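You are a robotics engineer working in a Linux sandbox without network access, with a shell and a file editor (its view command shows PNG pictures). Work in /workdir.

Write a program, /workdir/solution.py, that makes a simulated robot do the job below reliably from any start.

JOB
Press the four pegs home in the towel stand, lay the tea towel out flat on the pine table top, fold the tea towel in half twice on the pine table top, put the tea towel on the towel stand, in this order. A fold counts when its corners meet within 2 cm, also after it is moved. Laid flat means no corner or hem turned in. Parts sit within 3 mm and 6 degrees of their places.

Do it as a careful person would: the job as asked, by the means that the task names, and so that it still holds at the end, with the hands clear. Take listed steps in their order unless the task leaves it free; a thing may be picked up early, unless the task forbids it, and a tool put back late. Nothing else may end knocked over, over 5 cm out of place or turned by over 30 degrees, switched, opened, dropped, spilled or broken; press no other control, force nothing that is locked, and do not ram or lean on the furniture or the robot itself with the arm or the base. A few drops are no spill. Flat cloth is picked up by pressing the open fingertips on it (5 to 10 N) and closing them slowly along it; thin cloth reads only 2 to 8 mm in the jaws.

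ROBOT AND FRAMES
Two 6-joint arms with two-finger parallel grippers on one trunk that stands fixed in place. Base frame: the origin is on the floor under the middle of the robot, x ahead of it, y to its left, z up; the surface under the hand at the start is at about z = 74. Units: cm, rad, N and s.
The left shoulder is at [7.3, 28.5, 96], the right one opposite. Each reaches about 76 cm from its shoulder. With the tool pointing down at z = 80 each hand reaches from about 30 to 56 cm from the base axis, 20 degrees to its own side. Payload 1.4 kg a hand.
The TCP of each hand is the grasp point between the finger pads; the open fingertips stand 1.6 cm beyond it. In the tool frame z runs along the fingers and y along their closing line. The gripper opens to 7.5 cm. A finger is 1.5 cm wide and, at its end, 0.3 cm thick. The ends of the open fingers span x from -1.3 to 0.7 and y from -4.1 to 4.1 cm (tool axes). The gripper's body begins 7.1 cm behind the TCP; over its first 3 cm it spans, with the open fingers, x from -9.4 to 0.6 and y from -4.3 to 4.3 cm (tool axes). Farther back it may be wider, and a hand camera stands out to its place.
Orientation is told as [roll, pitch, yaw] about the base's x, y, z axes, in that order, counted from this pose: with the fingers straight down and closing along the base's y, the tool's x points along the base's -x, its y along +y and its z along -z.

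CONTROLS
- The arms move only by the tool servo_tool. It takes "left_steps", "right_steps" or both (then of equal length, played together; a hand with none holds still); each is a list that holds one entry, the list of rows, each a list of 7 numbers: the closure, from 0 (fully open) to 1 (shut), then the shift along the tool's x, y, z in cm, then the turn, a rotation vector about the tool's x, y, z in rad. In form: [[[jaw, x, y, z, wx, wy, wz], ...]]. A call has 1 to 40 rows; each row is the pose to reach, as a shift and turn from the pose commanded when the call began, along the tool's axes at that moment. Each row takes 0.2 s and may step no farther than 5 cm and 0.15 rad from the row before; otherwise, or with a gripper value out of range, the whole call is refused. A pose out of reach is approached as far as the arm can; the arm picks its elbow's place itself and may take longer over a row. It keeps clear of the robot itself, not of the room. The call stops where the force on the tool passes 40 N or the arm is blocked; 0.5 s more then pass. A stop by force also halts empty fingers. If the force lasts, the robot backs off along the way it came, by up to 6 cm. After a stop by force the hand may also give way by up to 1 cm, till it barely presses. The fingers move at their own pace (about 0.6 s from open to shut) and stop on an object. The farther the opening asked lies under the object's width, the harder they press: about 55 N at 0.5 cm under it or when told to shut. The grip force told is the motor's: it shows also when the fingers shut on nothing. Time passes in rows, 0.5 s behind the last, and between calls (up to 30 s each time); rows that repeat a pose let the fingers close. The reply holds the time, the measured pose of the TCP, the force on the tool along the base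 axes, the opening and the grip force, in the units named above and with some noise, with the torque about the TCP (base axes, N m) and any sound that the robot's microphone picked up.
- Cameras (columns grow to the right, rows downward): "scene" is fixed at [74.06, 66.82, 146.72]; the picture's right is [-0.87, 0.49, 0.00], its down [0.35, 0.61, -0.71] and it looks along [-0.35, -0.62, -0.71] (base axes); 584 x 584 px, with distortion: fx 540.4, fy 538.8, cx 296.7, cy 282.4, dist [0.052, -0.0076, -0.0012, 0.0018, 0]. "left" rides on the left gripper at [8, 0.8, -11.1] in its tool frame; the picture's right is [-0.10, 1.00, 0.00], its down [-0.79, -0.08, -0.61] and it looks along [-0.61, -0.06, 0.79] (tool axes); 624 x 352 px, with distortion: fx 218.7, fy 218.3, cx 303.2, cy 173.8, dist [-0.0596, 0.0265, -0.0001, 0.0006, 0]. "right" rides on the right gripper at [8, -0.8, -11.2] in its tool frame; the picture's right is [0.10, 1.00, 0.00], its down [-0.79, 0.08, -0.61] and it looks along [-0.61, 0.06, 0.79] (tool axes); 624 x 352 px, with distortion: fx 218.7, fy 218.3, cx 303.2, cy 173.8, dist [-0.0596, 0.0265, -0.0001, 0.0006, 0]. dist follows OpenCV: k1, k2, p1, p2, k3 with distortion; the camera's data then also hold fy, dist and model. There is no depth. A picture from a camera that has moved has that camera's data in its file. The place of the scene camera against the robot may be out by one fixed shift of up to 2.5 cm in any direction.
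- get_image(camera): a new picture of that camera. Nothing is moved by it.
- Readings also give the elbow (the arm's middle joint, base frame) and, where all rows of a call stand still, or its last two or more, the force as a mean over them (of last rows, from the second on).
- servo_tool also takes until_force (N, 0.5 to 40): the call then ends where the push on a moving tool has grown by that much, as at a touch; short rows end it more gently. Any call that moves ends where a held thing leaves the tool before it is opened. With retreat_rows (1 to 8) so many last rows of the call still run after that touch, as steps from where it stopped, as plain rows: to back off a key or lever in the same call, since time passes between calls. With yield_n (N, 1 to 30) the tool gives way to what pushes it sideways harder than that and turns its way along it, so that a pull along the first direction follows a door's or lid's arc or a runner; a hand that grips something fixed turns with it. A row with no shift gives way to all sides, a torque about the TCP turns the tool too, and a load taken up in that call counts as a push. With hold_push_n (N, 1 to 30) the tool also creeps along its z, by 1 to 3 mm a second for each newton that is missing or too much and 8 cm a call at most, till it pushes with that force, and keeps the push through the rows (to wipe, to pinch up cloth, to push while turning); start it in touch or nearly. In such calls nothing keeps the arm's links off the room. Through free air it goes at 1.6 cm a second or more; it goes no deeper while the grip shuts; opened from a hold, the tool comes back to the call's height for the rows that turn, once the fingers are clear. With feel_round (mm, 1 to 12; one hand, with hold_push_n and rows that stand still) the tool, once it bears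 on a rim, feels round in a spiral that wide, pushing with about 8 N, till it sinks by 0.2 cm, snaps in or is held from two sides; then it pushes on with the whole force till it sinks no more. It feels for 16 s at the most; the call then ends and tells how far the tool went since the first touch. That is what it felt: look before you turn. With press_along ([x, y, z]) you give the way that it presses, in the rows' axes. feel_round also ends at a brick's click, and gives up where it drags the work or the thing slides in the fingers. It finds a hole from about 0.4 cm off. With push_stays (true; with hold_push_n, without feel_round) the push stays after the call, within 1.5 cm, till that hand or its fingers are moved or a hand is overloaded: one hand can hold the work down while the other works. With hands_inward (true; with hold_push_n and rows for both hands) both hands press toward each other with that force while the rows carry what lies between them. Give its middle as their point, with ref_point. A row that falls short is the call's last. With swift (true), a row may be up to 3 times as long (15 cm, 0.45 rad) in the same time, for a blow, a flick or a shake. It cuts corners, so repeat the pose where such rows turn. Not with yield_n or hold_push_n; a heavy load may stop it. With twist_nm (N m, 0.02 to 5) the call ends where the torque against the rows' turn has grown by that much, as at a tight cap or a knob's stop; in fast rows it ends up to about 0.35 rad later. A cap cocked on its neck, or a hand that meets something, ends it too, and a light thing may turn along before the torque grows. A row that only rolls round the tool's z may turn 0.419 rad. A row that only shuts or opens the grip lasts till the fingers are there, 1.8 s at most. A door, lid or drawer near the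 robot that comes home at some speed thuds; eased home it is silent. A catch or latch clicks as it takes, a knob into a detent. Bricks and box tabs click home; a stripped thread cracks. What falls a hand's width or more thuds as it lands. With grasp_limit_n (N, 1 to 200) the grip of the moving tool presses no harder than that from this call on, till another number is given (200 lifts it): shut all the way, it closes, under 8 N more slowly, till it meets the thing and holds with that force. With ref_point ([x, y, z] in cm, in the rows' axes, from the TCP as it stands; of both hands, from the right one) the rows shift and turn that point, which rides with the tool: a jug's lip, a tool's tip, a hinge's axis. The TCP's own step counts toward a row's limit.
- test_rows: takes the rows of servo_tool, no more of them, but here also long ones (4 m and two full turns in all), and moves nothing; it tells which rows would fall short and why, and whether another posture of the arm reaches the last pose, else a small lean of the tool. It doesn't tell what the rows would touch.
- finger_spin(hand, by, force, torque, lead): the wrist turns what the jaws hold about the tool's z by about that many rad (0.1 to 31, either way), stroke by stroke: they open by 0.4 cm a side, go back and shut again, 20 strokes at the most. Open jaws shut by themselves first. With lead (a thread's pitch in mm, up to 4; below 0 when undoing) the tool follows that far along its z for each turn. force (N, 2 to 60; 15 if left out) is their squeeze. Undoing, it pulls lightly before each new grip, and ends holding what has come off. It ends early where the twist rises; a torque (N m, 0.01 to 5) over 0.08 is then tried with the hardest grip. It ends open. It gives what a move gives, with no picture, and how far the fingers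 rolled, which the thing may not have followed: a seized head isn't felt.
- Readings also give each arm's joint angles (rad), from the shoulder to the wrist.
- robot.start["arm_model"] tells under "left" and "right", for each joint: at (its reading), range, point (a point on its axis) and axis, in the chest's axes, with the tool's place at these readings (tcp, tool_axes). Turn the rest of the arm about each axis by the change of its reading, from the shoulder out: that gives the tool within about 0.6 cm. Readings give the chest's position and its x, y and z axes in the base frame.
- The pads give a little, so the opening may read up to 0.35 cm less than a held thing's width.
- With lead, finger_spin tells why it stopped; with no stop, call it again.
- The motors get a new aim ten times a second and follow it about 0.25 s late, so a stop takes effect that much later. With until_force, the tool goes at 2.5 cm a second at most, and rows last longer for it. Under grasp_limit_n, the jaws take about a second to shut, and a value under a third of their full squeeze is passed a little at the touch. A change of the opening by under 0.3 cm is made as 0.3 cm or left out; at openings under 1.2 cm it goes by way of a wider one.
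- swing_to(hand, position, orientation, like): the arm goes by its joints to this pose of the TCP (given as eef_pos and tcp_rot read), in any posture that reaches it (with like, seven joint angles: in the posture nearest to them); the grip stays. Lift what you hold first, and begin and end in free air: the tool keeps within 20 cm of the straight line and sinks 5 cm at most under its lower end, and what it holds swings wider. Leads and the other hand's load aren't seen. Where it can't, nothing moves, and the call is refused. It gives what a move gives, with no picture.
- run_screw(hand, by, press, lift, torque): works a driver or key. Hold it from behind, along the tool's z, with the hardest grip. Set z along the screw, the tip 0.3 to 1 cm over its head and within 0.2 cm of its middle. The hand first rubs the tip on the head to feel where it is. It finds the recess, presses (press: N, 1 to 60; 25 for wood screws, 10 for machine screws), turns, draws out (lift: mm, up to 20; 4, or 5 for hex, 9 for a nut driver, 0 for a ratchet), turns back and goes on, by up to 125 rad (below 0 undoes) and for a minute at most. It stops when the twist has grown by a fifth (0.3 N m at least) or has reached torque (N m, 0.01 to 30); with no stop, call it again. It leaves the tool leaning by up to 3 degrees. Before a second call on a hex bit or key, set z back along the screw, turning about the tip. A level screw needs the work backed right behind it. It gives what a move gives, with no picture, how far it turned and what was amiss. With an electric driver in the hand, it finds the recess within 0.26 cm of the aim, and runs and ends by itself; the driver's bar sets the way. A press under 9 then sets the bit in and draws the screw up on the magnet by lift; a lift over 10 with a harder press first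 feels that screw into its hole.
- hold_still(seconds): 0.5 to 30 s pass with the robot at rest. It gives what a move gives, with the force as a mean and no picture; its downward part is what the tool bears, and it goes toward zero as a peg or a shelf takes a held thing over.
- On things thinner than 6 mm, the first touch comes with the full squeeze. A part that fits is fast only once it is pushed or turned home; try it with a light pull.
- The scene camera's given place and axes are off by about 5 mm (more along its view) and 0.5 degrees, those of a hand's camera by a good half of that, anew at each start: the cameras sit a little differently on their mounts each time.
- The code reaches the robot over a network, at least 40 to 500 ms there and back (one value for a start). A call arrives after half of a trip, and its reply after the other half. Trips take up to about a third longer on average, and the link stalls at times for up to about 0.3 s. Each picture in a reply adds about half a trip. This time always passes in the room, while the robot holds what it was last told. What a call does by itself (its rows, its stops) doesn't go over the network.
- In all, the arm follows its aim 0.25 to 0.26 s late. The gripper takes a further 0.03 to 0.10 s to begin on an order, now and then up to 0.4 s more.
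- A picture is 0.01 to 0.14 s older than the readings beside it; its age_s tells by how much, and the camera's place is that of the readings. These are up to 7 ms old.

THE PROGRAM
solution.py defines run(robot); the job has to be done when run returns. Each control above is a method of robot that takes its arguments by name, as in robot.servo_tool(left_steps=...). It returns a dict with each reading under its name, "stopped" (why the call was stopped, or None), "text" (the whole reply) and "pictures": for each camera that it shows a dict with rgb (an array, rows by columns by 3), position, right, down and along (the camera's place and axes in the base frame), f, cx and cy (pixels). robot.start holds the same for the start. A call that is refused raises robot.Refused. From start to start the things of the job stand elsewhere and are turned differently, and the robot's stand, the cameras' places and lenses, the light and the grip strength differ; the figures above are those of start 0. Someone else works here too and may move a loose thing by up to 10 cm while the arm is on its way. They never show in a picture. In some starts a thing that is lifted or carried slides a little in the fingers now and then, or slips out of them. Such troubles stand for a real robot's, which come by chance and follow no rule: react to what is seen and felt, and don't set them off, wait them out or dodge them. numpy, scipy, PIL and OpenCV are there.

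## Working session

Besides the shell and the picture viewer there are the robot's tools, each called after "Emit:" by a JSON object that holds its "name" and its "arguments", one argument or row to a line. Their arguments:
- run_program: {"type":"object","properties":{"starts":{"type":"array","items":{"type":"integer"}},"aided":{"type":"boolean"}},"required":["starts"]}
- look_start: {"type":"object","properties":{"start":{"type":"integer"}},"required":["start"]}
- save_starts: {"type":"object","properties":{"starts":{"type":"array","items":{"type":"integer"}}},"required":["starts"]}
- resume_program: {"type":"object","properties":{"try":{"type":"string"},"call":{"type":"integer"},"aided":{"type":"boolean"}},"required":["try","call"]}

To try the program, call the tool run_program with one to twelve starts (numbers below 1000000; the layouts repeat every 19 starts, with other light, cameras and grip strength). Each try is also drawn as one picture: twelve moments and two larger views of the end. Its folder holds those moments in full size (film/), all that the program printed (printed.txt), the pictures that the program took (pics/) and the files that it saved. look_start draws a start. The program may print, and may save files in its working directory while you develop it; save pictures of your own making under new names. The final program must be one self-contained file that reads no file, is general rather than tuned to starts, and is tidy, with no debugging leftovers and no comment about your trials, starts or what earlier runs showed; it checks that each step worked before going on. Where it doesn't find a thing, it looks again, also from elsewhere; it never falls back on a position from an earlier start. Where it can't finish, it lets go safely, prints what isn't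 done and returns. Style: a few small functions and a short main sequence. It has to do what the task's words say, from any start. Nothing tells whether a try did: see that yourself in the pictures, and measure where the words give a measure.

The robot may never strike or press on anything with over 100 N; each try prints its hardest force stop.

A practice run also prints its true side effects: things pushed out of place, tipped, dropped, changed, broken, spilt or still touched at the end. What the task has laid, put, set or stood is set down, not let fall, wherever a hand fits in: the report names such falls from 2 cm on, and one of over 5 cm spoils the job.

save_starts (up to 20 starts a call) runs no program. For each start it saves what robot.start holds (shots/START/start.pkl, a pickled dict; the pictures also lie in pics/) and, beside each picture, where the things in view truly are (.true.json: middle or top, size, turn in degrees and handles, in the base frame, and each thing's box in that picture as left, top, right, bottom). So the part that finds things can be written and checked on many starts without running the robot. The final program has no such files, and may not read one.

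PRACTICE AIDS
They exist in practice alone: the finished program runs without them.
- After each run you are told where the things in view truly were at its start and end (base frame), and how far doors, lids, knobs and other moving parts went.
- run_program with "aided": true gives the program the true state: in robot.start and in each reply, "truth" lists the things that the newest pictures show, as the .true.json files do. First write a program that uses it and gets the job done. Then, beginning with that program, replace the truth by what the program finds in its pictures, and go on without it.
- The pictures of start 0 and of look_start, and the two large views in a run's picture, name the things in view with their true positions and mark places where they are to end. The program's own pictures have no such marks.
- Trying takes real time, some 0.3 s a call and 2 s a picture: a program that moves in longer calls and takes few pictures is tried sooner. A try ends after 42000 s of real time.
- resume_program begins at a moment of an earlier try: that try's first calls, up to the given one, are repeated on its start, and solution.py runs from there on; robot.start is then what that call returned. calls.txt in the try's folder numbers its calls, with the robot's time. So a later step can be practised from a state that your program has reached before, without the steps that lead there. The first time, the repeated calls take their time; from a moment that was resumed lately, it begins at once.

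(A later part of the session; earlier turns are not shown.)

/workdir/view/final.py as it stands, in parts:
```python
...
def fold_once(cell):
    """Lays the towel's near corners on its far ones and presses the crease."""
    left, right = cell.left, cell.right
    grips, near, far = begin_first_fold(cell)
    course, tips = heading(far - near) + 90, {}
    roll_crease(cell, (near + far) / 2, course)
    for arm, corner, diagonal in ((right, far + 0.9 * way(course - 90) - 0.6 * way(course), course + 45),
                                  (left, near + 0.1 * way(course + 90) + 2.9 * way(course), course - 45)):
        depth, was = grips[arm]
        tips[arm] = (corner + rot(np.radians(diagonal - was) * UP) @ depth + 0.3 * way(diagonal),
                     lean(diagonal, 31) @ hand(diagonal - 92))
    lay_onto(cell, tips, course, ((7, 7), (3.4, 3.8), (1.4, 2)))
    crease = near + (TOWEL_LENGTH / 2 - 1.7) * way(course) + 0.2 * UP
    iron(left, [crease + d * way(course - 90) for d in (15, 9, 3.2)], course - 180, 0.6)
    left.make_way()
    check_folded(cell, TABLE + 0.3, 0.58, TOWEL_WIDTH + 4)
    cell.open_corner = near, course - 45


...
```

```bash
cd /workdir; cat src/p1_base.py src/p2_view.py src/p3_find.py src/p4_cloth.py
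```

```text
"""Presses the pegs into the towel stand, lays the tea towel out flat, folds it twice and puts it on the stand.

Lengths are in cm, in the base frame. Headings, leans and tilts are in degrees, rotation vectors in rad.
"""
import contextlib
import copy
import itertools
import re
from functools import partial, reduce

import cv2
import numpy as np
from scipy.optimize import least_squares
from scipy.spatial.transform import Rotation

TABLE, TRAY_FLOOR, BOARD = 74.0, 74.4, 75.7  # heights; BOARD is the top of the stand's square board
BOARD_HALF, HOLE_HALF, HOLE_RADIUS = 14.0, 12.25, 0.92
PEG_LENGTH, PEG_RADIUS = 6.0, 0.9
NEAREST_PEG = 31.0  # the least x at which a peg rests on the table
TOWEL_LENGTH, TOWEL_WIDTH = 40.0, 34.0
TRAY = np.array([[4.5, 11, 0], [-4.5, 11, 0], [-4.5, -11, 0], [4.5, -11, 0]])
FINGER, OPENING = 1.6, 7.5  # from the TCP to the fingertips, and between the open fingers
UP = np.array([0.0, 0.0, 1.0])
DOWN = np.diag([-1.0, 1.0, -1.0])  # the tool's axes with the fingers straight down
RANDOM = np.random.default_rng(0)


class Trouble(Exception):
    """A step could not be done."""


# ---------------------------------------------------------------- geometry

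def rot(vector):
    return Rotation.from_rotvec(np.array(vector, float)).as_matrix()


def rotvec(matrix):
    return Rotation.from_matrix(matrix).as_rotvec()


def norm(vector):
    return np.linalg.norm(vector, axis=-1)


def unit(vector):
    return vector / (norm(vector)[..., None] + 1e-9)


def at(point, z):
    return np.array([point[0], point[1], z], float)


def way(degrees):
    """The level direction with this heading."""
    angle = np.radians(degrees)
    return np.stack([np.cos(angle), np.sin(angle), 0 * angle], -1)


def heading(vector):
    return np.degrees(np.arctan2(vector[1], vector[0]))


def motion(pivot, vector):
    """The turn by a rotation vector about pivot, as a 4 x 4 matrix."""
    matrix = np.eye(4)
    matrix[:3, :3] = rot(vector)
    matrix[:3, 3] = pivot - matrix[:3, :3] @ pivot
    return matrix


def moved(matrix, point, axes):
    """The pose after the motion that a 4 x 4 matrix gives."""
    return matrix[:3, :3] @ point + matrix[:3, 3], matrix[:3, :3] @ axes


def lean(towards, degrees):
    """The turn that swings downward fingers towards a heading."""
    return rot(way(towards - 90.0) * np.radians(degrees))


def hand(facing):
    """Fingers straight down, the hand's camera looking towards this heading."""
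    return rot(UP * np.radians(facing)) @ DOWN


def tip_at(tip, turn):
    """The pose with the fingertips at tip."""
    return tip - FINGER * turn[:, 2], turn


def between(first, last, share):
    return first[0] + share * (last[0] - first[0]), first[1] @ rot(share * rotvec(first[1].T @ last[1]))


# ---------------------------------------------------------------- pictures

class View:
    """A picture with the place of its camera."""

    def __init__(self, picture):
        self.rgb = picture["rgb"].astype(np.float32)
        self.eye = np.array(picture["position"], float)
        self.axes = np.array([picture[k] for k in ("right", "down", "along")], float)
        self.focal, self.middle = np.array([picture["f"], picture["fy"]]), np.array([picture["cx"], picture["cy"]])
        self.dist = picture["dist"]
        self.hidden = np.zeros(self.rgb.shape[:2], np.uint8)

    def corrected(self, error, shift=0.0):
        view, (eye, axes) = copy.copy(self), moved(error, self.eye, self.axes.T)
        view.eye, view.axes = eye + shift, axes.T
        return view

    def project(self, points):
        local = (np.asarray(points) - self.eye) @ self.axes.T
        depth = np.maximum(local[..., 2], 1e-3)
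        x, y = np.clip(local[..., 0] / depth, -3, 3), np.clip(local[..., 1] / depth, -3, 3)
        k1, k2, p1, p2, k3 = self.dist
        r2 = np.minimum(x * x + y * y, 3.5)
        gain = 1 + r2 * (k1 + r2 * (k2 + r2 * k3))
        u = x * gain + 2 * p1 * x * y + p2 * (r2 + 2 * x * x)
        v = y * gain + 2 * p2 * x * y + p1 * (r2 + 2 * y * y)
        return np.stack([u, v], -1) * self.focal + self.middle

    def slide(self, points, z):
        """The points moved along their lines of sight to the height z."""
        rays = np.asarray(points) - self.eye
        return self.eye + rays * (z - self.eye[2]) / rays[..., 2:]

    def hide(self, points, margin=7):
        """Marks the convex hull of the points as not to be looked at."""
        hull = cv2.convexHull(np.round(self.project(points)).astype(np.int32))
        cv2.fillConvexPoly(self.hidden, hull, 1)
        cv2.polylines(self.hidden, [hull], True, 1, margin)

    def tones(self, blur):
        """The blurred colours over the brightness around them; not a number where hidden."""
        around = cv2.blur(cv2.blur(self.rgb.mean(2), (31, 31)), (31, 31)) + 20
        tones = cv2.GaussianBlur(self.rgb, (0, 0), blur) / around[..., None]
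        tones[self.hidden > 0] = np.nan
        return tones


def sample(image, pixels):
    pixels = pixels.astype(np.float32)
    return cv2.remap(image, pixels[..., 0], pixels[..., 1], cv2.INTER_LINEAR, borderValue=(np.nan,) * 4)


def edge_merit(view, outlines, merit, blur):
    """How well each point of each convex outline lies on an edge; merit judges the tones inside and outside."""
    pixels, tones = view.project(outlines), view.tones(blur)
    outward = unit(np.gradient(pixels, axis=1)[..., ::-1] * [1, -1])
    sense = np.sign(((pixels - pixels.mean(1, keepdims=True)) * outward).sum((1, 2)))
    outward *= 1.4 * blur * sense[:, None, None]
    return np.nan_to_num(merit(sample(tones, pixels - outward), sample(tones, pixels + outward)))


def search(score, guess, spread, blur, count):
    """Searches guess +- spread for the values with the best score, in ever less blur. Gives them and their score."""
    guess, spread = np.array(guess, float), np.array(spread, float)
    tries = guess + spread * RANDOM.uniform(-1, 1, (count, len(guess)))
    for width in np.geomspace(blur, 0.8, 9):
        scores = score(tries, width)
        best = tries[np.argsort(-scores)[:24]]
        pick = RANDOM.integers(0, len(best), (3, 600))
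        tries = best[pick[0] // 2] + 0.6 * (best[pick[1]] - best[pick[2]])
        tries += 0.008 * width * spread * RANDOM.normal(size=tries.shape)
        tries = np.clip(np.r_[best, tries], guess - spread, guess + spread)
    return best[0], scores.max()


def fit(view, outline, merit, guess, spread, blur=2.0, count=3000):
    """The values within guess +- spread whose outline lies best on edges, and their merit."""
    return search(lambda v, width: edge_merit(view, outline(v), merit, width).mean(1), guess, spread, blur, count)


def black_inside(inside, outside):
    return np.tanh(np.maximum(0.8 - inside.sum(-1) / (outside.sum(-1) + 1e-3), 0) / 0.3)


def browner_inside(inside, outside):
    return np.tanh((outside - inside) @ [-0.1, 0.6, 0.5] / 0.2)


def not_red(tones):
    red, green, _ = np.moveaxis(tones / (tones.sum(-1, keepdims=True) + 0.1), -1, 0)
    return np.clip((0.2 - red + green) / 0.05, 0, 1)


def table_inside(inside, outside):
    return np.tanh((inside - outside).sum(-1) / 0.8) * not_red(inside)


def any_edge(inside, outside):
    return np.tanh(norm(outside - inside) / 0.4)


# ---------------------------------------------------------------- finding the stand and the pegs

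def square(stand, half, z):
    """The corners of a square about the middle of a stand, which is given as x, y and heading."""
    return at(stand, z) + half * np.sqrt(2) * way(stand[2] + 45 + 90 * np.arange(4.0))


def laid_out(values, points):
    """Points given about the middle of a level thing, for each row of values: its x, y, z and heading."""
    return values[:, None, :3] + points @ rot(-np.radians(values[:, 3:]) * UP)


def board_outline(eye, values):
    """Outlines of the stand's board as seen from eye, for each row of values."""
    out = way(np.repeat(90 * np.arange(4.0), 14))
    rim = BOARD_HALF * out + np.tile(np.linspace(-1, 1, 14), 4)[:, None] * (BOARD_HALF - 0.7) * np.cross(UP, out)
    top = laid_out(values, rim)
    facing = ((eye - top) * (laid_out(values, rim + out) - top)).sum(-1) > 0
    return top - (BOARD - TABLE) * facing[..., None] * UP


def fit_board(view, outline, guess, spread, close):
    """The values whose outline fits the board, searched within spread of guess and then within close; or None."""
    found, _ = fit(view, outline, browner_inside, guess, spread, blur=6, count=9000)
    for blur in (4, 2):
        found, merit = fit(view, outline, browner_inside, found, close, blur)
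    return found if merit > 0.4 else None


def find_stand(view):
    """The stand's x, y and heading, or None."""
    found = fit_board(view, partial(board_outline, view.eye), [54, 32, BOARD, 0], [17, 24, 0, 47], [2.5, 2.5, 3, 5])
    return None if found is None else np.r_[view.slide(found[:3], BOARD)[:2], found[3]]


def find_hole(view, guess, spread, least=0.45):
    """The middle of a hole near guess and at its height, or None."""
    rim = guess + HOLE_RADIUS * way(np.arange(0, 360, 10.0))
    shift, merit = fit(view, lambda v: rim + v[:, None], black_inside, [0, 0, 0], [spread, spread, 0], blur=1.5)
    return guess + shift if merit > least else None


def peg_outline(eye, middles, axes):
    """Outlines of pegs with these middles and directions."""
    axes = np.broadcast_to(unit(axes), middles.shape)
    side = PEG_RADIUS * unit(np.cross(axes, eye - middles))
    near, half = np.cross(side, axes), PEG_LENGTH / 2 - 0.05
    level = ((eye - middles) * axes).sum(1)[:, None]
    angles = np.linspace(0.25, np.pi - 0.25, 9)[:, None, None]
    run = np.linspace(0.4 - half, half - 0.4, 11)[:, None, None]
    parts = []
    for end in (1, -1):
        bulge = end * np.sign(level + end * half) * near
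        parts += [end * (side * np.cos(angles) - half * axes) + bulge * np.sin(angles), end * (run * axes - side)]
    return middles[:, None] + np.concatenate(parts).swapaxes(0, 1)


def peg_edge(inside, outside):
    """An edge with bare wood inside it."""
    warmth = (inside[..., 0] - inside[..., 2]) / (inside.sum(-1) + 0.1)
    return any_edge(inside, outside) * np.clip(warmth / 0.06, 0, 1) * not_red(inside)


def find_standing_peg(view, foot, spread, count=3000, least=0.3):
    """The foot of an upright peg within spread of foot and at its height, or None."""
    def outline(v):
        return peg_outline(view.eye, v, UP)

    rise = PEG_LENGTH / 2 * UP
    middle, _ = fit(view, outline, peg_edge, foot + rise, at(spread * np.ones(2), 0), count=count)
    middle, merit = fit(view, outline, peg_edge, middle, [0.6, 0.6, 0.6], blur=1.2, count=1000)
    return at(middle, foot[2]) if merit > least else None


def find_changes(view, before, count):
    """The places in the left arm's part of the table where a view differs from an earlier one as by a peg."""
    grid = np.array([[(x, y, TABLE + 1) for x in np.arange(NEAREST_PEG, 66, 0.4)]
                     for y in np.arange(-11, 56, 0.4)])
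    change = np.nan_to_num(sample(np.log((view.rgb + 30) / (before.rgb + 30)), view.project(grid)))
    change = cv2.GaussianBlur(norm(cv2.GaussianBlur(change - np.median(change, (0, 1)), (0, 0), 1)), (0, 0), 3)
    for _ in range(count):
        place = grid.reshape(-1, 3)[change.argmax()]
        log('  changed', place, change.max())
        if 0.2 < change.max() < 1.3:
            yield place
        change[norm(grid - place) < 6] = 0


def lit_peg_edge(inside, outside):
    """A peg's edge, counting less if it may as well be the edge of its shadow."""
    return peg_edge(inside, outside) * np.where(inside.sum(-1) > outside.sum(-1), 1.2, 0.55)


def find_stray_peg(views, place):
    """A peg near place that the views agree on: the foot of a standing one, the middle and way of a lying one."""
    def sighted(height, direction, merit):
        def score(v, blur):
            return np.mean([edge_merit(view, peg_outline(view.eye, v[:, :3], direction(v[:, 3])), merit, blur)
                            for view in views], (0, 2)) * (v[:, 0] > NEAREST_PEG)

        found, best = search(score, [*(place + height * UP), 0], [4.5, 4.5, 0, 90], 2.0, 20000)
        log('  hypothesis', height, found, best)
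        return best, found[:3], direction(found[3])

    standing, lying = sighted(PEG_LENGTH / 2, lambda _: UP, peg_edge), sighted(PEG_RADIUS, way, lit_peg_edge)
    return (at(standing[1], place[2]) if standing[0] > max(lying[0], 0.22) else None,
            lying[1:] if lying[0] > max(standing[0], 0.22) else None)


def find_foot(view, foot):
    """Where the foot of the upright peg in the fingers shows, near the given place; its likely place if it doesn't."""
    rim = np.roll(peg_outline(view.eye, (foot + PEG_LENGTH / 2 * UP)[None], UP)[0], 2, axis=0)[:13]
    axes, likely = way(heading(foot - view.eye) + np.array([0, 90])), [0.7, 0]
    shift, merit = fit(view, lambda v: rim + (v @ axes)[:, None], any_edge, likely, [1.3, 0.5], blur=1.5, count=2000)
    return foot + (shift if merit > 0.2 else likely) @ axes


def find_miss(view, foot, hole):
    """The way from a peg's foot on the board to the hole under it, by the black crescent beside the foot."""
    away = unit(at(foot - view.eye, 0))
    axes, patch = np.array([away, np.cross(UP, away)]), np.float32([[3, 3], [3, -3], [-3, -3], [-3, 3]])
    corners = view.project(foot + patch @ axes).astype(np.float32)
    grid = np.stack(np.meshgrid(*map(np.arange, corners.min(0).round(), corners.max(0))), -1).astype(np.float32)
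    u, v = np.moveaxis(cv2.perspectiveTransform(grid, cv2.getPerspectiveTransform(corners, patch)), -1, 0).astype(float)
    guess, distance = axes @ (hole - foot), away @ (foot - view.eye)
    used = ((np.hypot(u - guess[0], v - guess[1]) < 1.45) | (np.hypot(u, v) < 1.3)) & (u < 0.7)
    grey = sample(view.rgb.mean(2), grid)[used]
    grey, shade = grey / np.median(grey), np.exp(-(v / 0.7) ** 2)

    def drawn(edge, blur):
        return cv2.GaussianBlur(np.clip(0.5 - edge / (np.hypot(*np.gradient(edge)) + 1e-6), 0, 1), (0, 0), blur)

    def misfit(x):
        du, dv = u - x[0], v - x[1]
        peg_rim = np.hypot(np.minimum(du, 0), dv) - PEG_RADIUS * (1 + np.maximum(du, 0) / distance)
        peg = drawn(peg_rim, x[4])
        board = 1 - drawn(np.minimum(peg_rim, np.hypot(du - x[2], dv - x[3]) - HOLE_RADIUS), x[4])
        tones = [peg * k for k in (1, v, v * v, shade)] + [board * k for k in (1, u, v, v * v, shade, u * shade)]
        tones, rest = np.stack(tones, -1)[used], grey - 0.13 * (1 - board - peg)[used]
        return np.r_[tones @ np.linalg.lstsq(tones, rest, rcond=None)[0] - rest, 2 * x[:2], 2 * (x[4] - 0.8)]

    bounds = [-1, -1, -3, -3, 0.4], [1, 1, 3, 3, 1.5]
    best = min((least_squares(misfit, [0, 0, *np.clip(start, -2, 2), 0.8], bounds=bounds, loss="soft_l1", f_scale=0.1,
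                              x_scale=0.1, max_nfev=25) for start in (guess, [-0.3, 0.3], [-0.3, -0.3])),
               key=lambda result: result.cost)
    chamfer = 0.17 * min(distance / (view.eye - foot)[2], 1.6)
    log('   fit', best.x, best.cost)
    return (best.x[2:4] + [chamfer, 0]) @ axes


# ---------------------------------------------------------------- finding the towel and room to fold it

def level_grid(middle, half, pitch):
    steps = np.arange(-half, half, pitch)
    return middle + np.stack([*np.meshgrid(steps, steps), np.zeros((len(steps), len(steps)))], -1)


def redness(view, points):
    """How much redder than the rest of the view it is at these points; not a number where they aren't seen."""
    red, green, blue = np.moveaxis(cv2.GaussianBlur(view.rgb, (0, 0), 0.6) + 12, -1, 0)
    image = np.where(view.hidden, np.nan, np.log(red * blue / green ** 2))
    washed_out = (red > 257) & (green < 200)
    return sample((image - np.nanpercentile(image, 30)) * (1 + 0.8 * np.float32(washed_out)), view.project(points))


def towel_rim(views, middle, half, pitch):
    """The outline of the largest red patch within half of middle and at its height, and which points of it are sure.

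    Later views fill in what the first one doesn't show."""
    grid = level_grid(middle, half, pitch)
    red = reduce(lambda old, new: np.where(np.isnan(old), new, old), [redness(view, grid) for view in views])
    stripes = cv2.getStructuringElement(cv2.MORPH_ELLIPSE, (int(3.8 / pitch) | 1,) * 2)
    limit = max(0.5 * np.median(np.append(red[red > 0.3], 0.3)), 0.24)
    mask = cv2.morphologyEx(cv2.medianBlur(np.uint8(red > limit), 3), cv2.MORPH_CLOSE, stripes)
    patches = cv2.findContours(mask, cv2.RETR_EXTERNAL, cv2.CHAIN_APPROX_NONE)[0]
    columns, rows = max(patches, key=cv2.contourArea, default=np.zeros((0, 1, 2), int))[:, 0].T
    unseen = cv2.dilate(np.uint8(np.isnan(red)), np.ones((7, 7)), borderValue=1)
    return grid[rows, columns], unseen[rows, columns] == 0


def matched(view, first, z):
    """The view pitched a little, so that the towel shows in it where it does in the first one."""
    grid = np.array([[(x, y, z) for x in range(30, 110)] for y in range(-45, 45)], float)
    red = np.minimum(redness(first, grid), 0.5)
    views = [view.corrected(motion(view.eye, angle * view.axes[0])) for angle in np.linspace(-0.06, 0.06, 17)]
    misfits = [np.nan_to_num(abs(np.minimum(redness(view, grid), 0.5) - red), nan=0.05).mean() for view in views]
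    return views[np.argmin(misfits)]


def find_towel(views, z):
    """The towel's corners, anticlockwise from the near left one, and the area it covers; or None."""
    rim, sure = towel_rim(views, np.array([62, 8, z]), 66, 0.2)
    if len(rim) < 200 or not sure.all():
        return None
    corners = rim[(rim @ way(135 + 90 * np.arange(4)).T).argmax(0)]
    for k in 3 * [0, 1, 2, 3]:
        corners[k] = rim[(rim @ np.cross(corners[k - 3] - corners[k - 1], UP)).argmax()]
    nearest = np.argmin((corners + np.roll(corners, -1, 0))[:, 0])
    return np.roll(corners, -nearest, 0), cv2.contourArea(np.float32(rim[:, :2]))


def find_corner(view, guess, inward, spread=4.0):
    """The tip of a corner within spread of guess and at its height, with the cloth lying towards inward; or None."""
    rim, sure = towel_rim([view], guess, spread + 8, 0.08)
    depths = np.where(norm(rim - guess) < spread + 0.5, rim @ way(inward), np.inf)
    if not np.isfinite(depths).any():
        return None
    close = norm(rim - rim[depths.argmin()]) < 1
    tip = rim[close & (depths < depths.min() + 0.2)].mean(0)
    return tip if sure[close].all() and norm(tip - guess) < spread else None


def hem_headings(view, tip, inward):
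    """The headings from a corner's tip along its two hems, with the cloth lying towards inward."""
    spokes = towel_rim([view], tip, 10, 0.08)[0] - tip
    angles = (heading(spokes[abs(norm(spokes) - 3.2) < 0.6].T) - inward + 180) % 360 - 180
    return inward + (np.percentile(angles, [20, 80]) if len(angles) else np.zeros(2))


def find_left_behind(view, point, turn, corner, diagonal):
    """The tip of a layer that still lies near corner, beside the lower finger of the hand at this pose; or None."""
    grid = level_grid(corner + way(diagonal), 3.5, 0.1)
    beside = (point - grid) @ turn[:, 1] * np.sign(turn[2, 1]) > 1.4
    red = grid[beside & (norm(grid - grid.mean((0, 1))) < 3.2) & (redness(view, grid) > 0.24)]
    return red[(red @ way(diagonal)).argmin()] + 0.6 * way(diagonal + 45) if len(red) > 100 else None


def find_tray(view):
    """The corners of the empty tray, or None."""
    rim = np.concatenate([np.linspace(a, b, 14)[1:-1] for a, b in zip(TRAY, np.roll(TRAY, -1, 0))])
    found, merit = fit(view, lambda v: laid_out(v, rim), black_inside, [40, -27, TABLE + 1, 0], [10, 15, 0, 25],
                       blur=5, count=9000)
    return laid_out(found[None], TRAY)[0] if merit > 0.2 else None


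def find_edge(view, guess, inward, spread, least=0.2):
    """The point across from guess on the table's edge, with the table lying towards inward; or None."""
    def outline(v):
        return at(guess, TABLE) + line + (v[:, :1] + v[:, 1:] * (line @ way(inward + 90)))[..., None] * way(inward)

    line = np.r_[np.linspace(-12, 12, 49)[:, None] * way(inward + 90), [60 * way(inward)]]
    found, merit = fit(view, outline, table_inside, [0, 0], [spread, 0.04], count=600)
    return at(guess, TABLE) + (found[0] + 0.1) * way(inward) if merit > least else None
```

```bash
cd /workdir; cat src/p5_arm.py src/p6_cell.py src/p7_pegs.py
```

```text
# ---------------------------------------------------------------- the arms

FULL_STRETCH = 51.45  # from shoulder to wrist
STIFFNESS = 1900.0, 7800.0, 7800.0  # of wrist, elbow and shoulder, in N cm per rad
GEAR_PLAY = 0.6  # sideways, at the fingertips


class Arm:
    """One arm. A pose is a pair of the TCP's place and the tool's axes, corrected for the wrist's measured twist."""

    def __init__(self, robot, side):
        self.robot, self.side, self.state = robot, side, robot.start
        self.root = at(robot.start["arm_model"][side]["point"][0], robot.start["chest position"][2])
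        self.twist, self.jaw = np.zeros(3), float(self.width() < 7)
        self.command, self.adrift, self.sounds = self.reading(), False, ""
        self.view = None  # the hand camera's last picture
        self.peg = None  # the held peg's foot in the tool's axes, and the tool's axes that stand it upright
        self.pressed = None  # the pose in which the fingertips press on the cloth

    def width(self):
        return self.state[self.side + "_gripper_width"]

    def reading(self):
        turn = Rotation.from_euler("xyz", self.state[self.side + "_tcp_rot"]).as_matrix() @ DOWN
        return np.array(self.state[self.side + "_eef_pos"], float), turn

    def joints(self, point, turn):
        """For a pose: the places of shoulder, wrist and hub, and the axes of the two joints between the last two."""
        hub = point - 16.55 * turn[:, 2] - 4.4 * turn[:, 0]
        out = unit(at(hub - self.root, 0))
        across = np.cross(UP, out)
        down = unit(turn[:, 2] - across * (turn[:, 2] @ across))
        return self.root + 2 * out, hub - 7.4 * down, hub, across, np.cross(across, down)

    def spare_reach(self, point, turn):
        shoulder, wrist = self.joints(*self.as_read(point, turn))[:2]
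        return FULL_STRETCH - norm(wrist - shoulder)

    def reaches(self, point, turn, margin=1.5):
        """Whether the pose leaves this margin of reach and keeps the wrist's joints within their ranges."""
        point, turn = self.as_read(point, turn)
        shoulder, wrist, hub, across, back = self.joints(point, turn)
        span, out = min(norm(wrist - shoulder), 51.5), np.cross(across, UP)
        forearm = np.arctan2((wrist - shoulder)[2], (wrist - shoulder) @ out) - np.arccos((span - 62 / span) / 50.4)
        pitch = np.arctan2((hub - wrist) @ out, (wrist - hub)[2])
        return span < FULL_STRETCH - margin and forearm - pitch < 0.17 and back @ turn[:, 0] > np.cos(2.0)

    def error(self, point, turn, twist):
        """What takes a pose as read to the true one if the wrist's joints are off by twist.

        The readings are right in place, though not in angle, for fingers that point straight down ahead."""
        def bend(point, turn):
            _, wrist, hub, across, back = self.joints(point, turn)
            return motion(wrist, twist[1] * across) @ motion(hub, twist[0] * back + twist[2] * turn[:, 2])

        ahead, error = self.root + [35, 0, -15], bend(point, turn)
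        error[:3, 3] += ahead - moved(bend(ahead, DOWN), ahead, DOWN)[0]
        return error

    def as_true(self, point, turn):
        return moved(self.error(point, turn, self.twist), point, turn)

    def as_read(self, point, turn):
        pose = point, turn
        for _ in range(2):
            pose = moved(np.linalg.inv(self.error(*pose, self.twist)), point, turn)
        return pose

    def pose(self):
        return self.as_true(*self.reading())

    def tip(self):
        point, turn = self.pose()
        return point + FINGER * turn[:, 2]

    def goal(self):
        return self.as_true(*self.command)

    def outward(self, point, tilt):
        """The pose at point whose fingers lean away from the shoulder by tilt."""
        facing = heading(np.asarray(point) - self.root)
        return np.array(point, float), lean(facing, tilt) @ hand(facing)

    def least_tilt(self, point, least):
        return next((tilt for tilt in range(least, 60, 2)
                     if self.reaches(*self.outward(point, tilt), np.interp(tilt, [30, 40], [2.6, 1.5]))), 60)

    def placed(self, tip, turn, towards=None, margins=(2.5, 1.0)):
        """The pose with the fingertips at tip, turned so but leaning as much as the reach asks for."""
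        towards = heading(tip - self.root) if towards is None else towards
        for margin, tilt in itertools.product(margins, sorted(range(-30, 70, 2), key=abs)):
            if self.reaches(*tip_at(tip, lean(towards, tilt) @ turn), margin):
                return tip_at(tip, lean(towards, tilt) @ turn)
        return tip_at(tip, turn)

    def can_take(self, *poses):
        """Whether the arm gets through these poses without meeting the robot."""
        rows = copy.copy(self).rows(poses, [])
        return "would fall short" not in self.robot.test_rows(**{self.side + "_steps": rows})["text"]

    def pressing(self, point, turn, force):
        """The pose to command so that the soft joints press straight down with force at this pose."""
        shoulder, wrist = self.joints(point, turn)[:2]
        pose = point, turn
        for pivot, stiffness in zip((wrist, self.state[self.side + "_elbow"], shoulder), STIFFNESS):
            pose = moved(motion(pivot, np.cross(point - pivot, -force * UP) / stiffness), *pose)
        return pose

    def rows(self, poses, jaws):
        """The servo rows for these poses, the last of which becomes the commanded one."""
        (origin, axes), rows = self.command, []
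        for k, pose in enumerate(poses):
            point, turn = self.command = self.as_read(*pose)
            self.jaw = jaws[k] if k < len(jaws) else self.jaw
            rows.append([self.jaw, *(axes.T @ (point - origin)), *rotvec(axes.T @ turn)])
        return [rows]

    def move(self, *poses, **options):
        move({self: poses}, **options)

    def grip(self, jaw):
        self.move(self.goal(), jaw=jaw)

    def shift(self, vector, **options):
        point, turn = self.goal()
        self.move((point + vector, turn), **options)

    def anchor(self):
        """In free air: makes the commanded pose known again after a call that was cut short."""
        if self.adrift:
            point, turn = self.command
            with contextlib.suppress(self.robot.Refused):
                self.state = self.robot.swing_to(
                    hand=self.side, position=list(point), like=self.state[self.side + "_joint angles"],
                    orientation=list(Rotation.from_matrix(turn @ DOWN).as_euler("xyz")))
                self.adrift = False

    def make_way(self):
        """Goes out to its side, so that the other arm can work in the middle."""
        self.move(self.outward(at([32, 1.3 * self.root[1]], 96), 5))
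        self.anchor()

    def look(self):
        """A picture from the hand at rest, with the gripper hidden in it."""
        self.state = self.robot.hold_still(seconds=0.5)
        view = View(self.robot.get_image(camera=self.side)["pictures"][self.side])
        point, turn = self.reading()
        parts = [itertools.product((-9, -0.2), (-5.3, 5.3), (-7, -10))]
        for side in (-1, 1):
            inner = side * self.width() / 2
            parts.append([*itertools.product((-1.3, 0.8), (inner, inner + side * 0.4), [1.8]),
                          *itertools.product((-4, 0.8), (inner, inner + side * 2.6), [-6]),
                          *itertools.product((-9, 0.5), (inner - side * 2, inner + side * 2.6), [-7.5])])
        for part in parts:
            view.hide(point + np.array(list(part)) @ turn.T)
        self.view = view.corrected(self.error(point, turn, self.twist))
        return self.view


def play(paths, jaws=None, **options):
    """Runs one row for each pose of each arm's path, with the jaws listed for it. Gives the rows left, and why."""
    count = max(map(len, paths.values()))
    for first in range(0, count, 40):
        steps = {arm.side + "_steps": arm.rows(path[first:first + 40], (jaws or {}).get(arm, [])[first:])
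                 for arm, path in paths.items()}
        reply = next(iter(paths)).robot.servo_tool(**steps, **options)
        for arm in paths:
            arm.state = reply
            arm.sounds += reply.get("heard") or ""
        why = reply["stopped"] or " ".join(f"{key}: {reply[key]}" for key in reply if "out of reach" in key)
        if why:
            row = re.search(r"row (\d+)", why)
            done = first + int(row[1] if row else 1)
            for arm, path in paths.items():
                short = re.search(arm.side + r" hand out of reach.*?short by ([\d.]+)", why)
                cut_short = reply["stopped"] or short and float(short[1]) > 0.3
                arm.command, arm.adrift = arm.reading() if cut_short else arm.as_read(*path[:done][-1]), True
            return max(count - done, 1), why
    return 0, None


def move(stations, jaw=None, step=4.0, rest=1, patience=3):
    """Takes the arms together through their lists of poses, in straight lines; goes on after a harmless stop."""
    paths = {arm: [arm.goal()] for arm in stations}
    for poses in zip(*stations.values()):
        legs = [(path[-1], pose) for path, pose in zip(paths.values(), poses)]
        count = 1 + int(max(max(norm(b[0] - a[0]) / step, norm(rotvec(a[1].T @ b[1])) / 0.13) for a, b in legs))
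        for path, leg in zip(paths.values(), legs):
            path += [between(*leg, (i + 1) / count) for i in range(count)]
    left, why = play({arm: path[1:] + path[-1:] * rest for arm, path in paths.items()},
                     None if jaw is None else {arm: [jaw] for arm in paths})
    if why and max(norm(arm.goal()[0] - path[-1][0]) for arm, path in paths.items()) + 2 * ("reach" not in why) > 1:
        patience -= 1 if "reach" in why or "left the tool" in why else 2
        if patience < 0:
            raise Trouble(f"a move was cut short ({why})")
        move({arm: path[-max(left - rest, 1):] for arm, path in paths.items()}, None, step + 0.1, rest, patience)


def together(*stations, **options):
    """Moves the arms through stations that each give a pose for every arm."""
    move({arm: [station[arm] for station in stations] for arm in stations[0]}, **options)


def settle(tips, axes=(1, 1, 1), steps=4):
    """Pushes the commands on until the fingertips, which the joints' friction holds back, are at their places."""
    for _ in range(steps):
        misses = {arm: (tip - arm.tip()) * axes for arm, tip in tips.items()}
        poses = {arm: (arm.goal()[0] + miss * min(1, 0.8 / norm(miss)), arm.goal()[1])
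                 for arm, miss in misses.items() if norm(miss) > 0.25}
        poses = {arm: pose for arm, pose in poses.items() if arm.spare_reach(*pose) > 0.4}
        if poses:
            together(poses)


# ---------------------------------------------------------------- the workplace

class Cell:
    """Both arms, the scene camera and what has been seen of the workplace."""

    def __init__(self, robot):
        self.robot, self.left, self.right = robot, Arm(robot, "left"), Arm(robot, "right")
        self.scene_error = np.eye(4), np.zeros(3)
        self.stand = None  # its x, y and heading
        self.spot = None  # the place on the table's near edge where the towel's corners are gripped
        self.side_edge = None  # a point of the table's right edge, and the heading from there into the table
        self.open_corner = None  # where the folded towel's corners meet, and the heading from there into the cloth

    def scene(self):
        return View(self.robot.get_image(camera="scene")["pictures"]["scene"]).corrected(*self.scene_error)

    def park(self, *arms, jaw=None):
        move({arm: [arm.outward(at([29, 0.85 * arm.root[1]], 99), 10)] for arm in arms}, jaw)
        for arm in arms:
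            arm.anchor()

    def stand_views(self):
        yield self.scene()
        for place, tilt in (([30, 26, 104], 20), ([36, 42, 106], 25), ([38, 14, 102], 20)):
            self.left.move(self.left.outward(place, tilt))
            yield self.left.look()

    def locate_stand(self):
        for view in self.stand_views():
            self.stand = find_stand(view)
            if self.stand is not None:
                return self.stand
        raise Trouble("the stand is not to be seen")


def sight_holes(view, stand):
    """The middles of the stand's holes as a view shows them whose camera may be turned and shifted a little."""
    def askew(points, v):
        return view.eye + v[:, None, 3:] + (points - view.eye) @ rot(v[:, :3])

    outline = partial(askew, board_outline(view.eye, np.insert(stand, 2, BOARD)[None])[0])
    error = fit_board(view, outline, np.zeros(6), np.repeat([0.17, 2], 3), np.repeat([0.04, 2], 3))
    guesses = [] if error is None else askew(square(stand, HOLE_HALF, BOARD), error[None])[0]
    holes = [find_hole(view, guess, 1.6, least=0.25) for guess in guesses]
    return np.array([hole for hole in holes if hole is not None]).reshape(-1, 3)


def solve_mounts(stand, sightings):
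    """Fits the stand, a twist for each of the three cameras and a shift for each picture to the holes seen."""
    def misses(values):
        holes = square(values[:3], HOLE_HALF, BOARD)
        twists, shifts = values[3:12].reshape(3, 3), values[12:].reshape(-1, 3)
        errors = [twists / [[0.008], [0.07], [0.07]]]
        for (camera, error, view, seen), shift in zip(sightings, shifts):
            nearest = holes[norm(seen[:, None] - square(stand, HOLE_HALF, BOARD)).argmin(1)]
            errors += [(view.corrected(error(twists[camera]), shift).project(nearest) - view.project(seen)) / 0.5,
                       shift / (0.3 if camera else 1.5)]
        return np.concatenate([np.ravel(error) for error in errors])

    result = least_squares(misses, np.r_[stand, np.zeros(9 + 3 * len(sightings))], loss="soft_l1", x_scale="jac")
    log('shifts', result.x[15:])
    return result.x[:3], result.x[3:12].reshape(3, 3), result.x[12:15], result.cost


def calibrate(cell):
    """Measures from the stand's holes how the scene camera and the wrists truly sit."""
    left, right = cell.left, cell.right
    for veer in (0, -14, 14):
        cell.park(left, right, jaw=1.0)
        stand, sightings = cell.locate_stand(), []
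        for arm, place, tilt in ((right, [35, stand[1] - 32, 100], 32), (right, [42, stand[1] - 29, 94], 42),
                                 (left, [30, stand[1] - 9, 101], 17), (left, [35, stand[1] + 10, 97], 20)):
            if arm is left:
                cell.park(right)
            facing = heading(at(stand, 0) - place) + veer
            arm.move((np.array(place), lean(facing, tilt) @ hand(facing)))
            view = arm.look()
            sightings.append((1 + (arm is right), partial(arm.error, *arm.reading()), view, sight_holes(view, stand)))
        cell.park(left)
        view = cell.scene()
        sightings.insert(0, (0, partial(motion, view.eye), view, sight_holes(view, stand)))
        stand, twists, shift, cost = solve_mounts(stand, sightings)
        counts = [len(sighting[3]) for sighting in sightings]
        log("calibration", stand, np.degrees(twists), shift, cost, counts, truth('towel stand')[:1] and truth('towel stand')[0]['centre'])
        if cost < 45 and min(sum(counts[1:3]), sum(counts[3:])) >= 5:
            cell.stand, cell.scene_error = stand, (motion(view.eye, twists[0]), shift)
            left.twist, right.twist = twists[1:]
            return
    raise Trouble("the cameras could not be matched to the stand")


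# ---------------------------------------------------------------- the pegs

GRIP_HEIGHT = 4.0  # over a peg's foot
RELAY = np.array([40.0, -4.0, TABLE])  # a place that both hands reach


def holds_peg(arm):
    return arm.jaw == 1 and 1.4 < arm.width() < 2.1


def check_peg(arm):
    if not holds_peg(arm):
        raise Trouble("the peg is not in the fingers")


def over_peg(arm, foot, height, tilt):
    """The pose that puts the middle of the pads on the upright through foot, so high above it."""
    point, turn = arm.outward(foot + height * UP, tilt)
    return point + 0.45 * turn[:, 0], turn


def take_standing_peg(arm, foot, tilt, trust=0.75):
    """Grips an upright peg, with so much trust in the range given against the range seen."""
    feet, out = [foot], unit(at(foot - arm.root, 0))
    for height, spread in ((11.5, 2.6), (8.0, 1.0)):
        arm.move(over_peg(arm, feet[-1], height, tilt), jaw=0.5)
        feet.append(find_standing_peg(arm.look(), feet[-1], spread, least=0.18))
        if feet[-1] is None:
            raise Trouble("the peg is no longer where it was")
    expected, median = feet[0], np.median(feet, axis=0)
    foot = feet[-1] if norm(feet[-1] - median) < 0.6 else median
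    log('peg seen', (foot - expected) @ out, (foot - expected) @ np.cross(UP, out), tilt, pegs_near(arm))
    if norm(foot - expected) < 2.8:
        foot = foot + trust * ((expected - foot) @ out) * out
    point, turn = over_peg(arm, foot, GRIP_HEIGHT, tilt)
    arm.move((point, turn), step=2)
    settle({arm: point + FINGER * turn[:, 2]}, (1, 1, 0), steps=2)
    arm.grip(1.0)
    point, turn = arm.pose()
    arm.peg = (turn.T @ (foot - point)) * [1, 0, 1], arm.outward(RELAY, tilt)[1]


def carrying(arm, drop, foot, tilt):
    """The pose that brings the held peg's foot, at drop in the tool's axes, to this place."""
    check_peg(arm)
    turn = arm.outward(foot, tilt)[1]
    return foot - turn @ drop, turn


def stand_peg(arm):
    """Stands the held peg between the two hands."""
    check_peg(arm)
    drop, turn = arm.peg
    arm.move((RELAY + 3 * UP - turn @ drop, turn), step=2.5)
    arm.move((RELAY - 0.7 * UP - turn @ drop, turn), step=1)
    arm.grip(0.5)
    arm.shift(8 * UP, step=2)


def peg_in_tray(arm):
    """Looks down from one place after the other until it sees a peg. Gives its foot."""
    for place in ([41, -24], [41, -35], [45, -29], [42, -15]):
        arm.move(arm.outward(at(place, 92), -4), jaw=0.5)
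        foot = find_standing_peg(arm.look(), at(place, TRAY_FLOOR), np.array([7.5, 10]), count=12000, least=0.62)
        if foot is not None:
            return foot
    raise Trouble("no peg is to be seen")


def fetch_peg(cell):
    """The right hand brings a peg from the tray to the left one. Gives its foot."""
    arm = cell.right
    take_standing_peg(arm, peg_in_tray(arm), 5, trust=0)
    arm.shift(7 * UP, step=2)
    arm.move((at(RELAY, arm.goal()[0][2]), arm.peg[1]), step=2.5)
    stand_peg(arm)
    cell.park(arm)
    return RELAY


def stand_up(arm, middle, along):
    """Takes a lying peg near one end with leaning fingers, and leans them the other way to stand it up."""
    facing = heading(along if along @ (middle - arm.root) > 0 else -along)
    tip = middle - 0.75 * way(facing) - 0.45 * UP
    turn = arm.placed(tip + 3 * UP, lean(facing, 38) @ hand(facing), margins=[1.5])[1]
    arm.move(arm.placed(tip + 9 * UP, turn), tip_at(tip + 2 * UP, turn), jaw=0.25, step=2.5)
    settle({arm: tip}, (1, 1, 0))
    point = at(arm.goal()[0], tip_at(tip, turn)[0][2] - 0.2)
    arm.move(arm.pressing(point, turn, 3), step=1)
    arm.grip(1.0)
    (point, turn), sideways = arm.pose(), heading(RELAY - arm.root) + 115
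    foot = middle + (PEG_LENGTH / 2 - 0.4) * way(facing)
    upright = rot(UP * np.radians(sideways - facing)) @ lean(facing, -90) @ turn
    arm.peg = (turn.T @ (foot - point)) * [1, 0, 1], upright
    arm.move(arm.placed(arm.tip() + 7 * UP, turn), arm.outward(RELAY + 9 * UP, 15), step=2.5)
    log('lifted', arm.width(), arm.peg[0], pegs_near(arm))
    stand_peg(arm)


def recover_peg(cell, before, hole):
    """Looks for a peg that got away where the scene has changed, and stands it up. Gives its foot, or None."""
    arm, view, holes = cell.left, cell.scene(), square(cell.locate_stand(), HOLE_HALF, BOARD)
    for place in find_changes(view, before, 4):
        on_stand = cv2.pointPolygonTest(np.float32(holes[:, :2]), tuple(place[:2]), True) > HOLE_HALF - BOARD_HALF
        place, facing, views = at(place, BOARD if on_stand else TABLE), heading(place - arm.root), []
        for veer in (25, -25):
            arm.move(arm.placed(place + 8 * UP - 10 * way(facing + veer), hand(facing + veer)), jaw=0.0)
            views.append(arm.look())
        standing, lying = find_stray_peg(views, place)
        log('change', place, standing, lying, pegs_near(arm))
        if lying is not None:
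            cell.right.make_way()
            stand_up(arm, *lying)
            cell.park(arm, cell.right)
            return RELAY
        if standing is not None and norm(np.delete(holes, hole, 0) - standing).min() > 3:
            return standing
    cell.park(arm, jaw=0.5)
    return None


def held_foot(arm, drop):
    point, turn = arm.pose()
    return point + turn @ drop


def touch_down(arm, point, turn):
    """Comes down on point always by the same way, so that friction and play in the joints leave the same error."""
    out, aside = unit(at(point - arm.root, 0)), turn[:, 1]
    arm.move((at(arm.goal()[0], point[2] + 2.4), turn), (point + 2.6 * UP - 1.5 * out + 1.3 * aside, turn),
             (point + 1.3 * UP, turn), (point + 0.6 * UP, turn), (point - 0.1 * UP, turn),
             arm.pressing(point - 0.3 * UP, turn, 3.0), step=1.6)


def press_home(arm, turn, level):
    """Tries the peg with a light push and, if it sinks under level, presses until it snaps. Tells whether it is in."""
    start, arm.sounds = arm.pose()[0], ""
    for force in (13, 22, 31):
        with contextlib.suppress(Trouble):
            arm.move(arm.pressing(start - 0.5 * UP, turn, force), step=2.5, rest=2, patience=0)
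        arm.move(arm.pressing(at(start, level - 0.8), turn, 1.0), step=3)
        log("press", force, arm.pose()[0][2] - level)
        if "snap" in arm.sounds or arm.pose()[0][2] > level - 0.35:
            break
    return "snap" in arm.sounds or arm.pose()[0][2] < level - 0.35


def work_peg_in(arm, drop, hole, tilt):
    """Sets the held peg a little beyond the hole, sees the miss, and corrects it until the peg goes home."""
    level, first, aims, presses, out = 0, hole, [], 0, unit(at(hole - arm.root, 0))
    point, turn = carrying(arm, drop, hole + 0.9 * out, tilt)
    for _ in range(10):
        touch_down(arm, point, turn)
        foot, height = held_foot(arm, drop), arm.pose()[0][2]
        miss = find_miss(arm.look(), foot, at(hole, foot[2]))
        level, hole = max(level, height), foot + miss
        log("peck", miss, 'foot', foot - first, 'hole', hole - first, 'land', arm.pose()[0] - point, arm.width(), pegs_near(arm))
        if holds_peg(arm) and (height < level - 0.15 or norm(miss) < 0.22):
            presses += 1
            if press_home(arm, turn, level):
                return True
        if presses == 3 or not holds_peg(arm):
            break
        if norm((hole - first)[:2]) > 1.3:
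            hole, miss = first, at(first - foot, 0) + 0.5 * out
        hidden_behind_peg = miss @ out > 0.07
        aims.append(point + miss + 0.15 * hidden_behind_peg * out)
        point = np.mean(aims[-2:], axis=0)
    return False


def release_peg(arm, hole, tilt, above):
    """Lets go of a peg in its hole. If it hasn't snapped home, takes it anew and presses again."""
    for regrips_left in (2, 1, 0):
        arm.grip(0.5)
        arm.move((arm.goal()[0] + 3 * UP - unit(at(hole - arm.root, 0)), above[1]), above, step=2)
        if "snap" in arm.sounds:
            return
        if regrips_left:
            log('REGRIP')
            take_standing_peg(arm, hole - 0.6 * UP, tilt)
            press_home(arm, arm.goal()[1], arm.pose()[0][2] + 0.5)
    print("A peg is pressed into its hole but was not heard to snap home.")


def approach_hole(arm, drop, hole, tilt):
    """Carries the held peg towards a hole. Gives the pose above it, and the hole as seen from close by or None."""
    short = hole - (tilt - 10) / 12 * unit(at(hole - arm.root, 0))
    above = carrying(arm, drop, short + 5.5 * UP, tilt)
    arm.move(carrying(arm, drop, short + 2.5 * UP + 5 * unit(at(RELAY - hole, 0)), tilt), above, step=2.5)
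    hole = find_hole(arm.look(), hole, 2.5)
    if hole is None:
        return above, None
    arm.move(carrying(arm, drop, hole + 2.5 * UP, tilt))
    return above, find_hole(arm.look(), hole, 1.2)


def insert_peg(cell, foot, number):
    """Takes the peg at foot and presses it home in a hole, or else stands it down again. Tells whether it is in."""
    arm, hole = cell.left, square(cell.locate_stand(), HOLE_HALF, BOARD)[number]
    tilt = arm.least_tilt(hole + (GRIP_HEIGHT + 2.5) * UP, 10)
    take_standing_peg(arm, foot, tilt)
    arm.shift(4 * UP, step=2)
    point, turn = arm.pose()
    drop = turn.T @ (find_foot(arm.look(), held_foot(arm, arm.peg[0])) - point)
    log("held", drop, tilt, pegs_near(arm))
    above, hole = approach_hole(arm, drop, hole, tilt)
    home = hole is not None and work_peg_in(arm, drop, hole, tilt)
    if home:
        release_peg(arm, hole, tilt, above)
    else:
        arm.move((at(arm.goal()[0], above[0][2]), arm.goal()[1]), carrying(arm, drop, RELAY + 7 * UP, tilt))
        stand_peg(arm)
    log('DONE' if home else 'RETRY not in', pegs_near(arm))
    cell.park(arm)
    return home


def press_pegs(cell):
    """The right hand brings each peg from the tray to the left one, which fills the farthest hole first."""
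    cell.park(cell.left, cell.right, jaw=0.5)
    for hole in np.argsort(-norm(square(cell.stand, HOLE_HALF, BOARD) - RELAY)):
        before = cell.scene()
        for attempt in range(4):
            try:
                foot = recover_peg(cell, before, hole) if attempt else None
                foot = fetch_peg(cell) if foot is None else foot
                if any(insert_peg(cell, place, hole) for place in (foot, RELAY, RELAY)):
                    break
            except Trouble as trouble:
                log('RETRY', trouble)
                print(f"Trying a peg again: {trouble}.")
                stand_back(cell)
        else:
            raise Trouble("a peg could not be brought into its hole")
```

```bash
cd /workdir; sed -i 's/far + 0.9 \* way(course - 90) - 0.6 \* way(course)/far + 0.9 * way(course - 90) - 0.8 * way(course)/' src/p8_towel.py; grep -n "far + 0.9" src/p8_towel.py; python3 dev/final.py; cp view/final.py solution.py; python3 -c "import py_compile; py_compile.compile('solution.py')"; cp -r src src_127; grep -n "log(\|truth\|pegs_near" solution.py
```

```text
434:    for arm, corner, diagonal in ((right, far + 0.9 * way(course - 90) - 0.8 * way(course), course + 45),
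big find_miss 30
big shake_out 26
1528 lines ['log(']
276:    change = np.nan_to_num(sample(np.log((view.rgb + 30) / (before.rgb + 30)), view.project(grid)))
355:    image = np.where(view.hidden, np.nan, np.log(red * blue / green ** 2))
```

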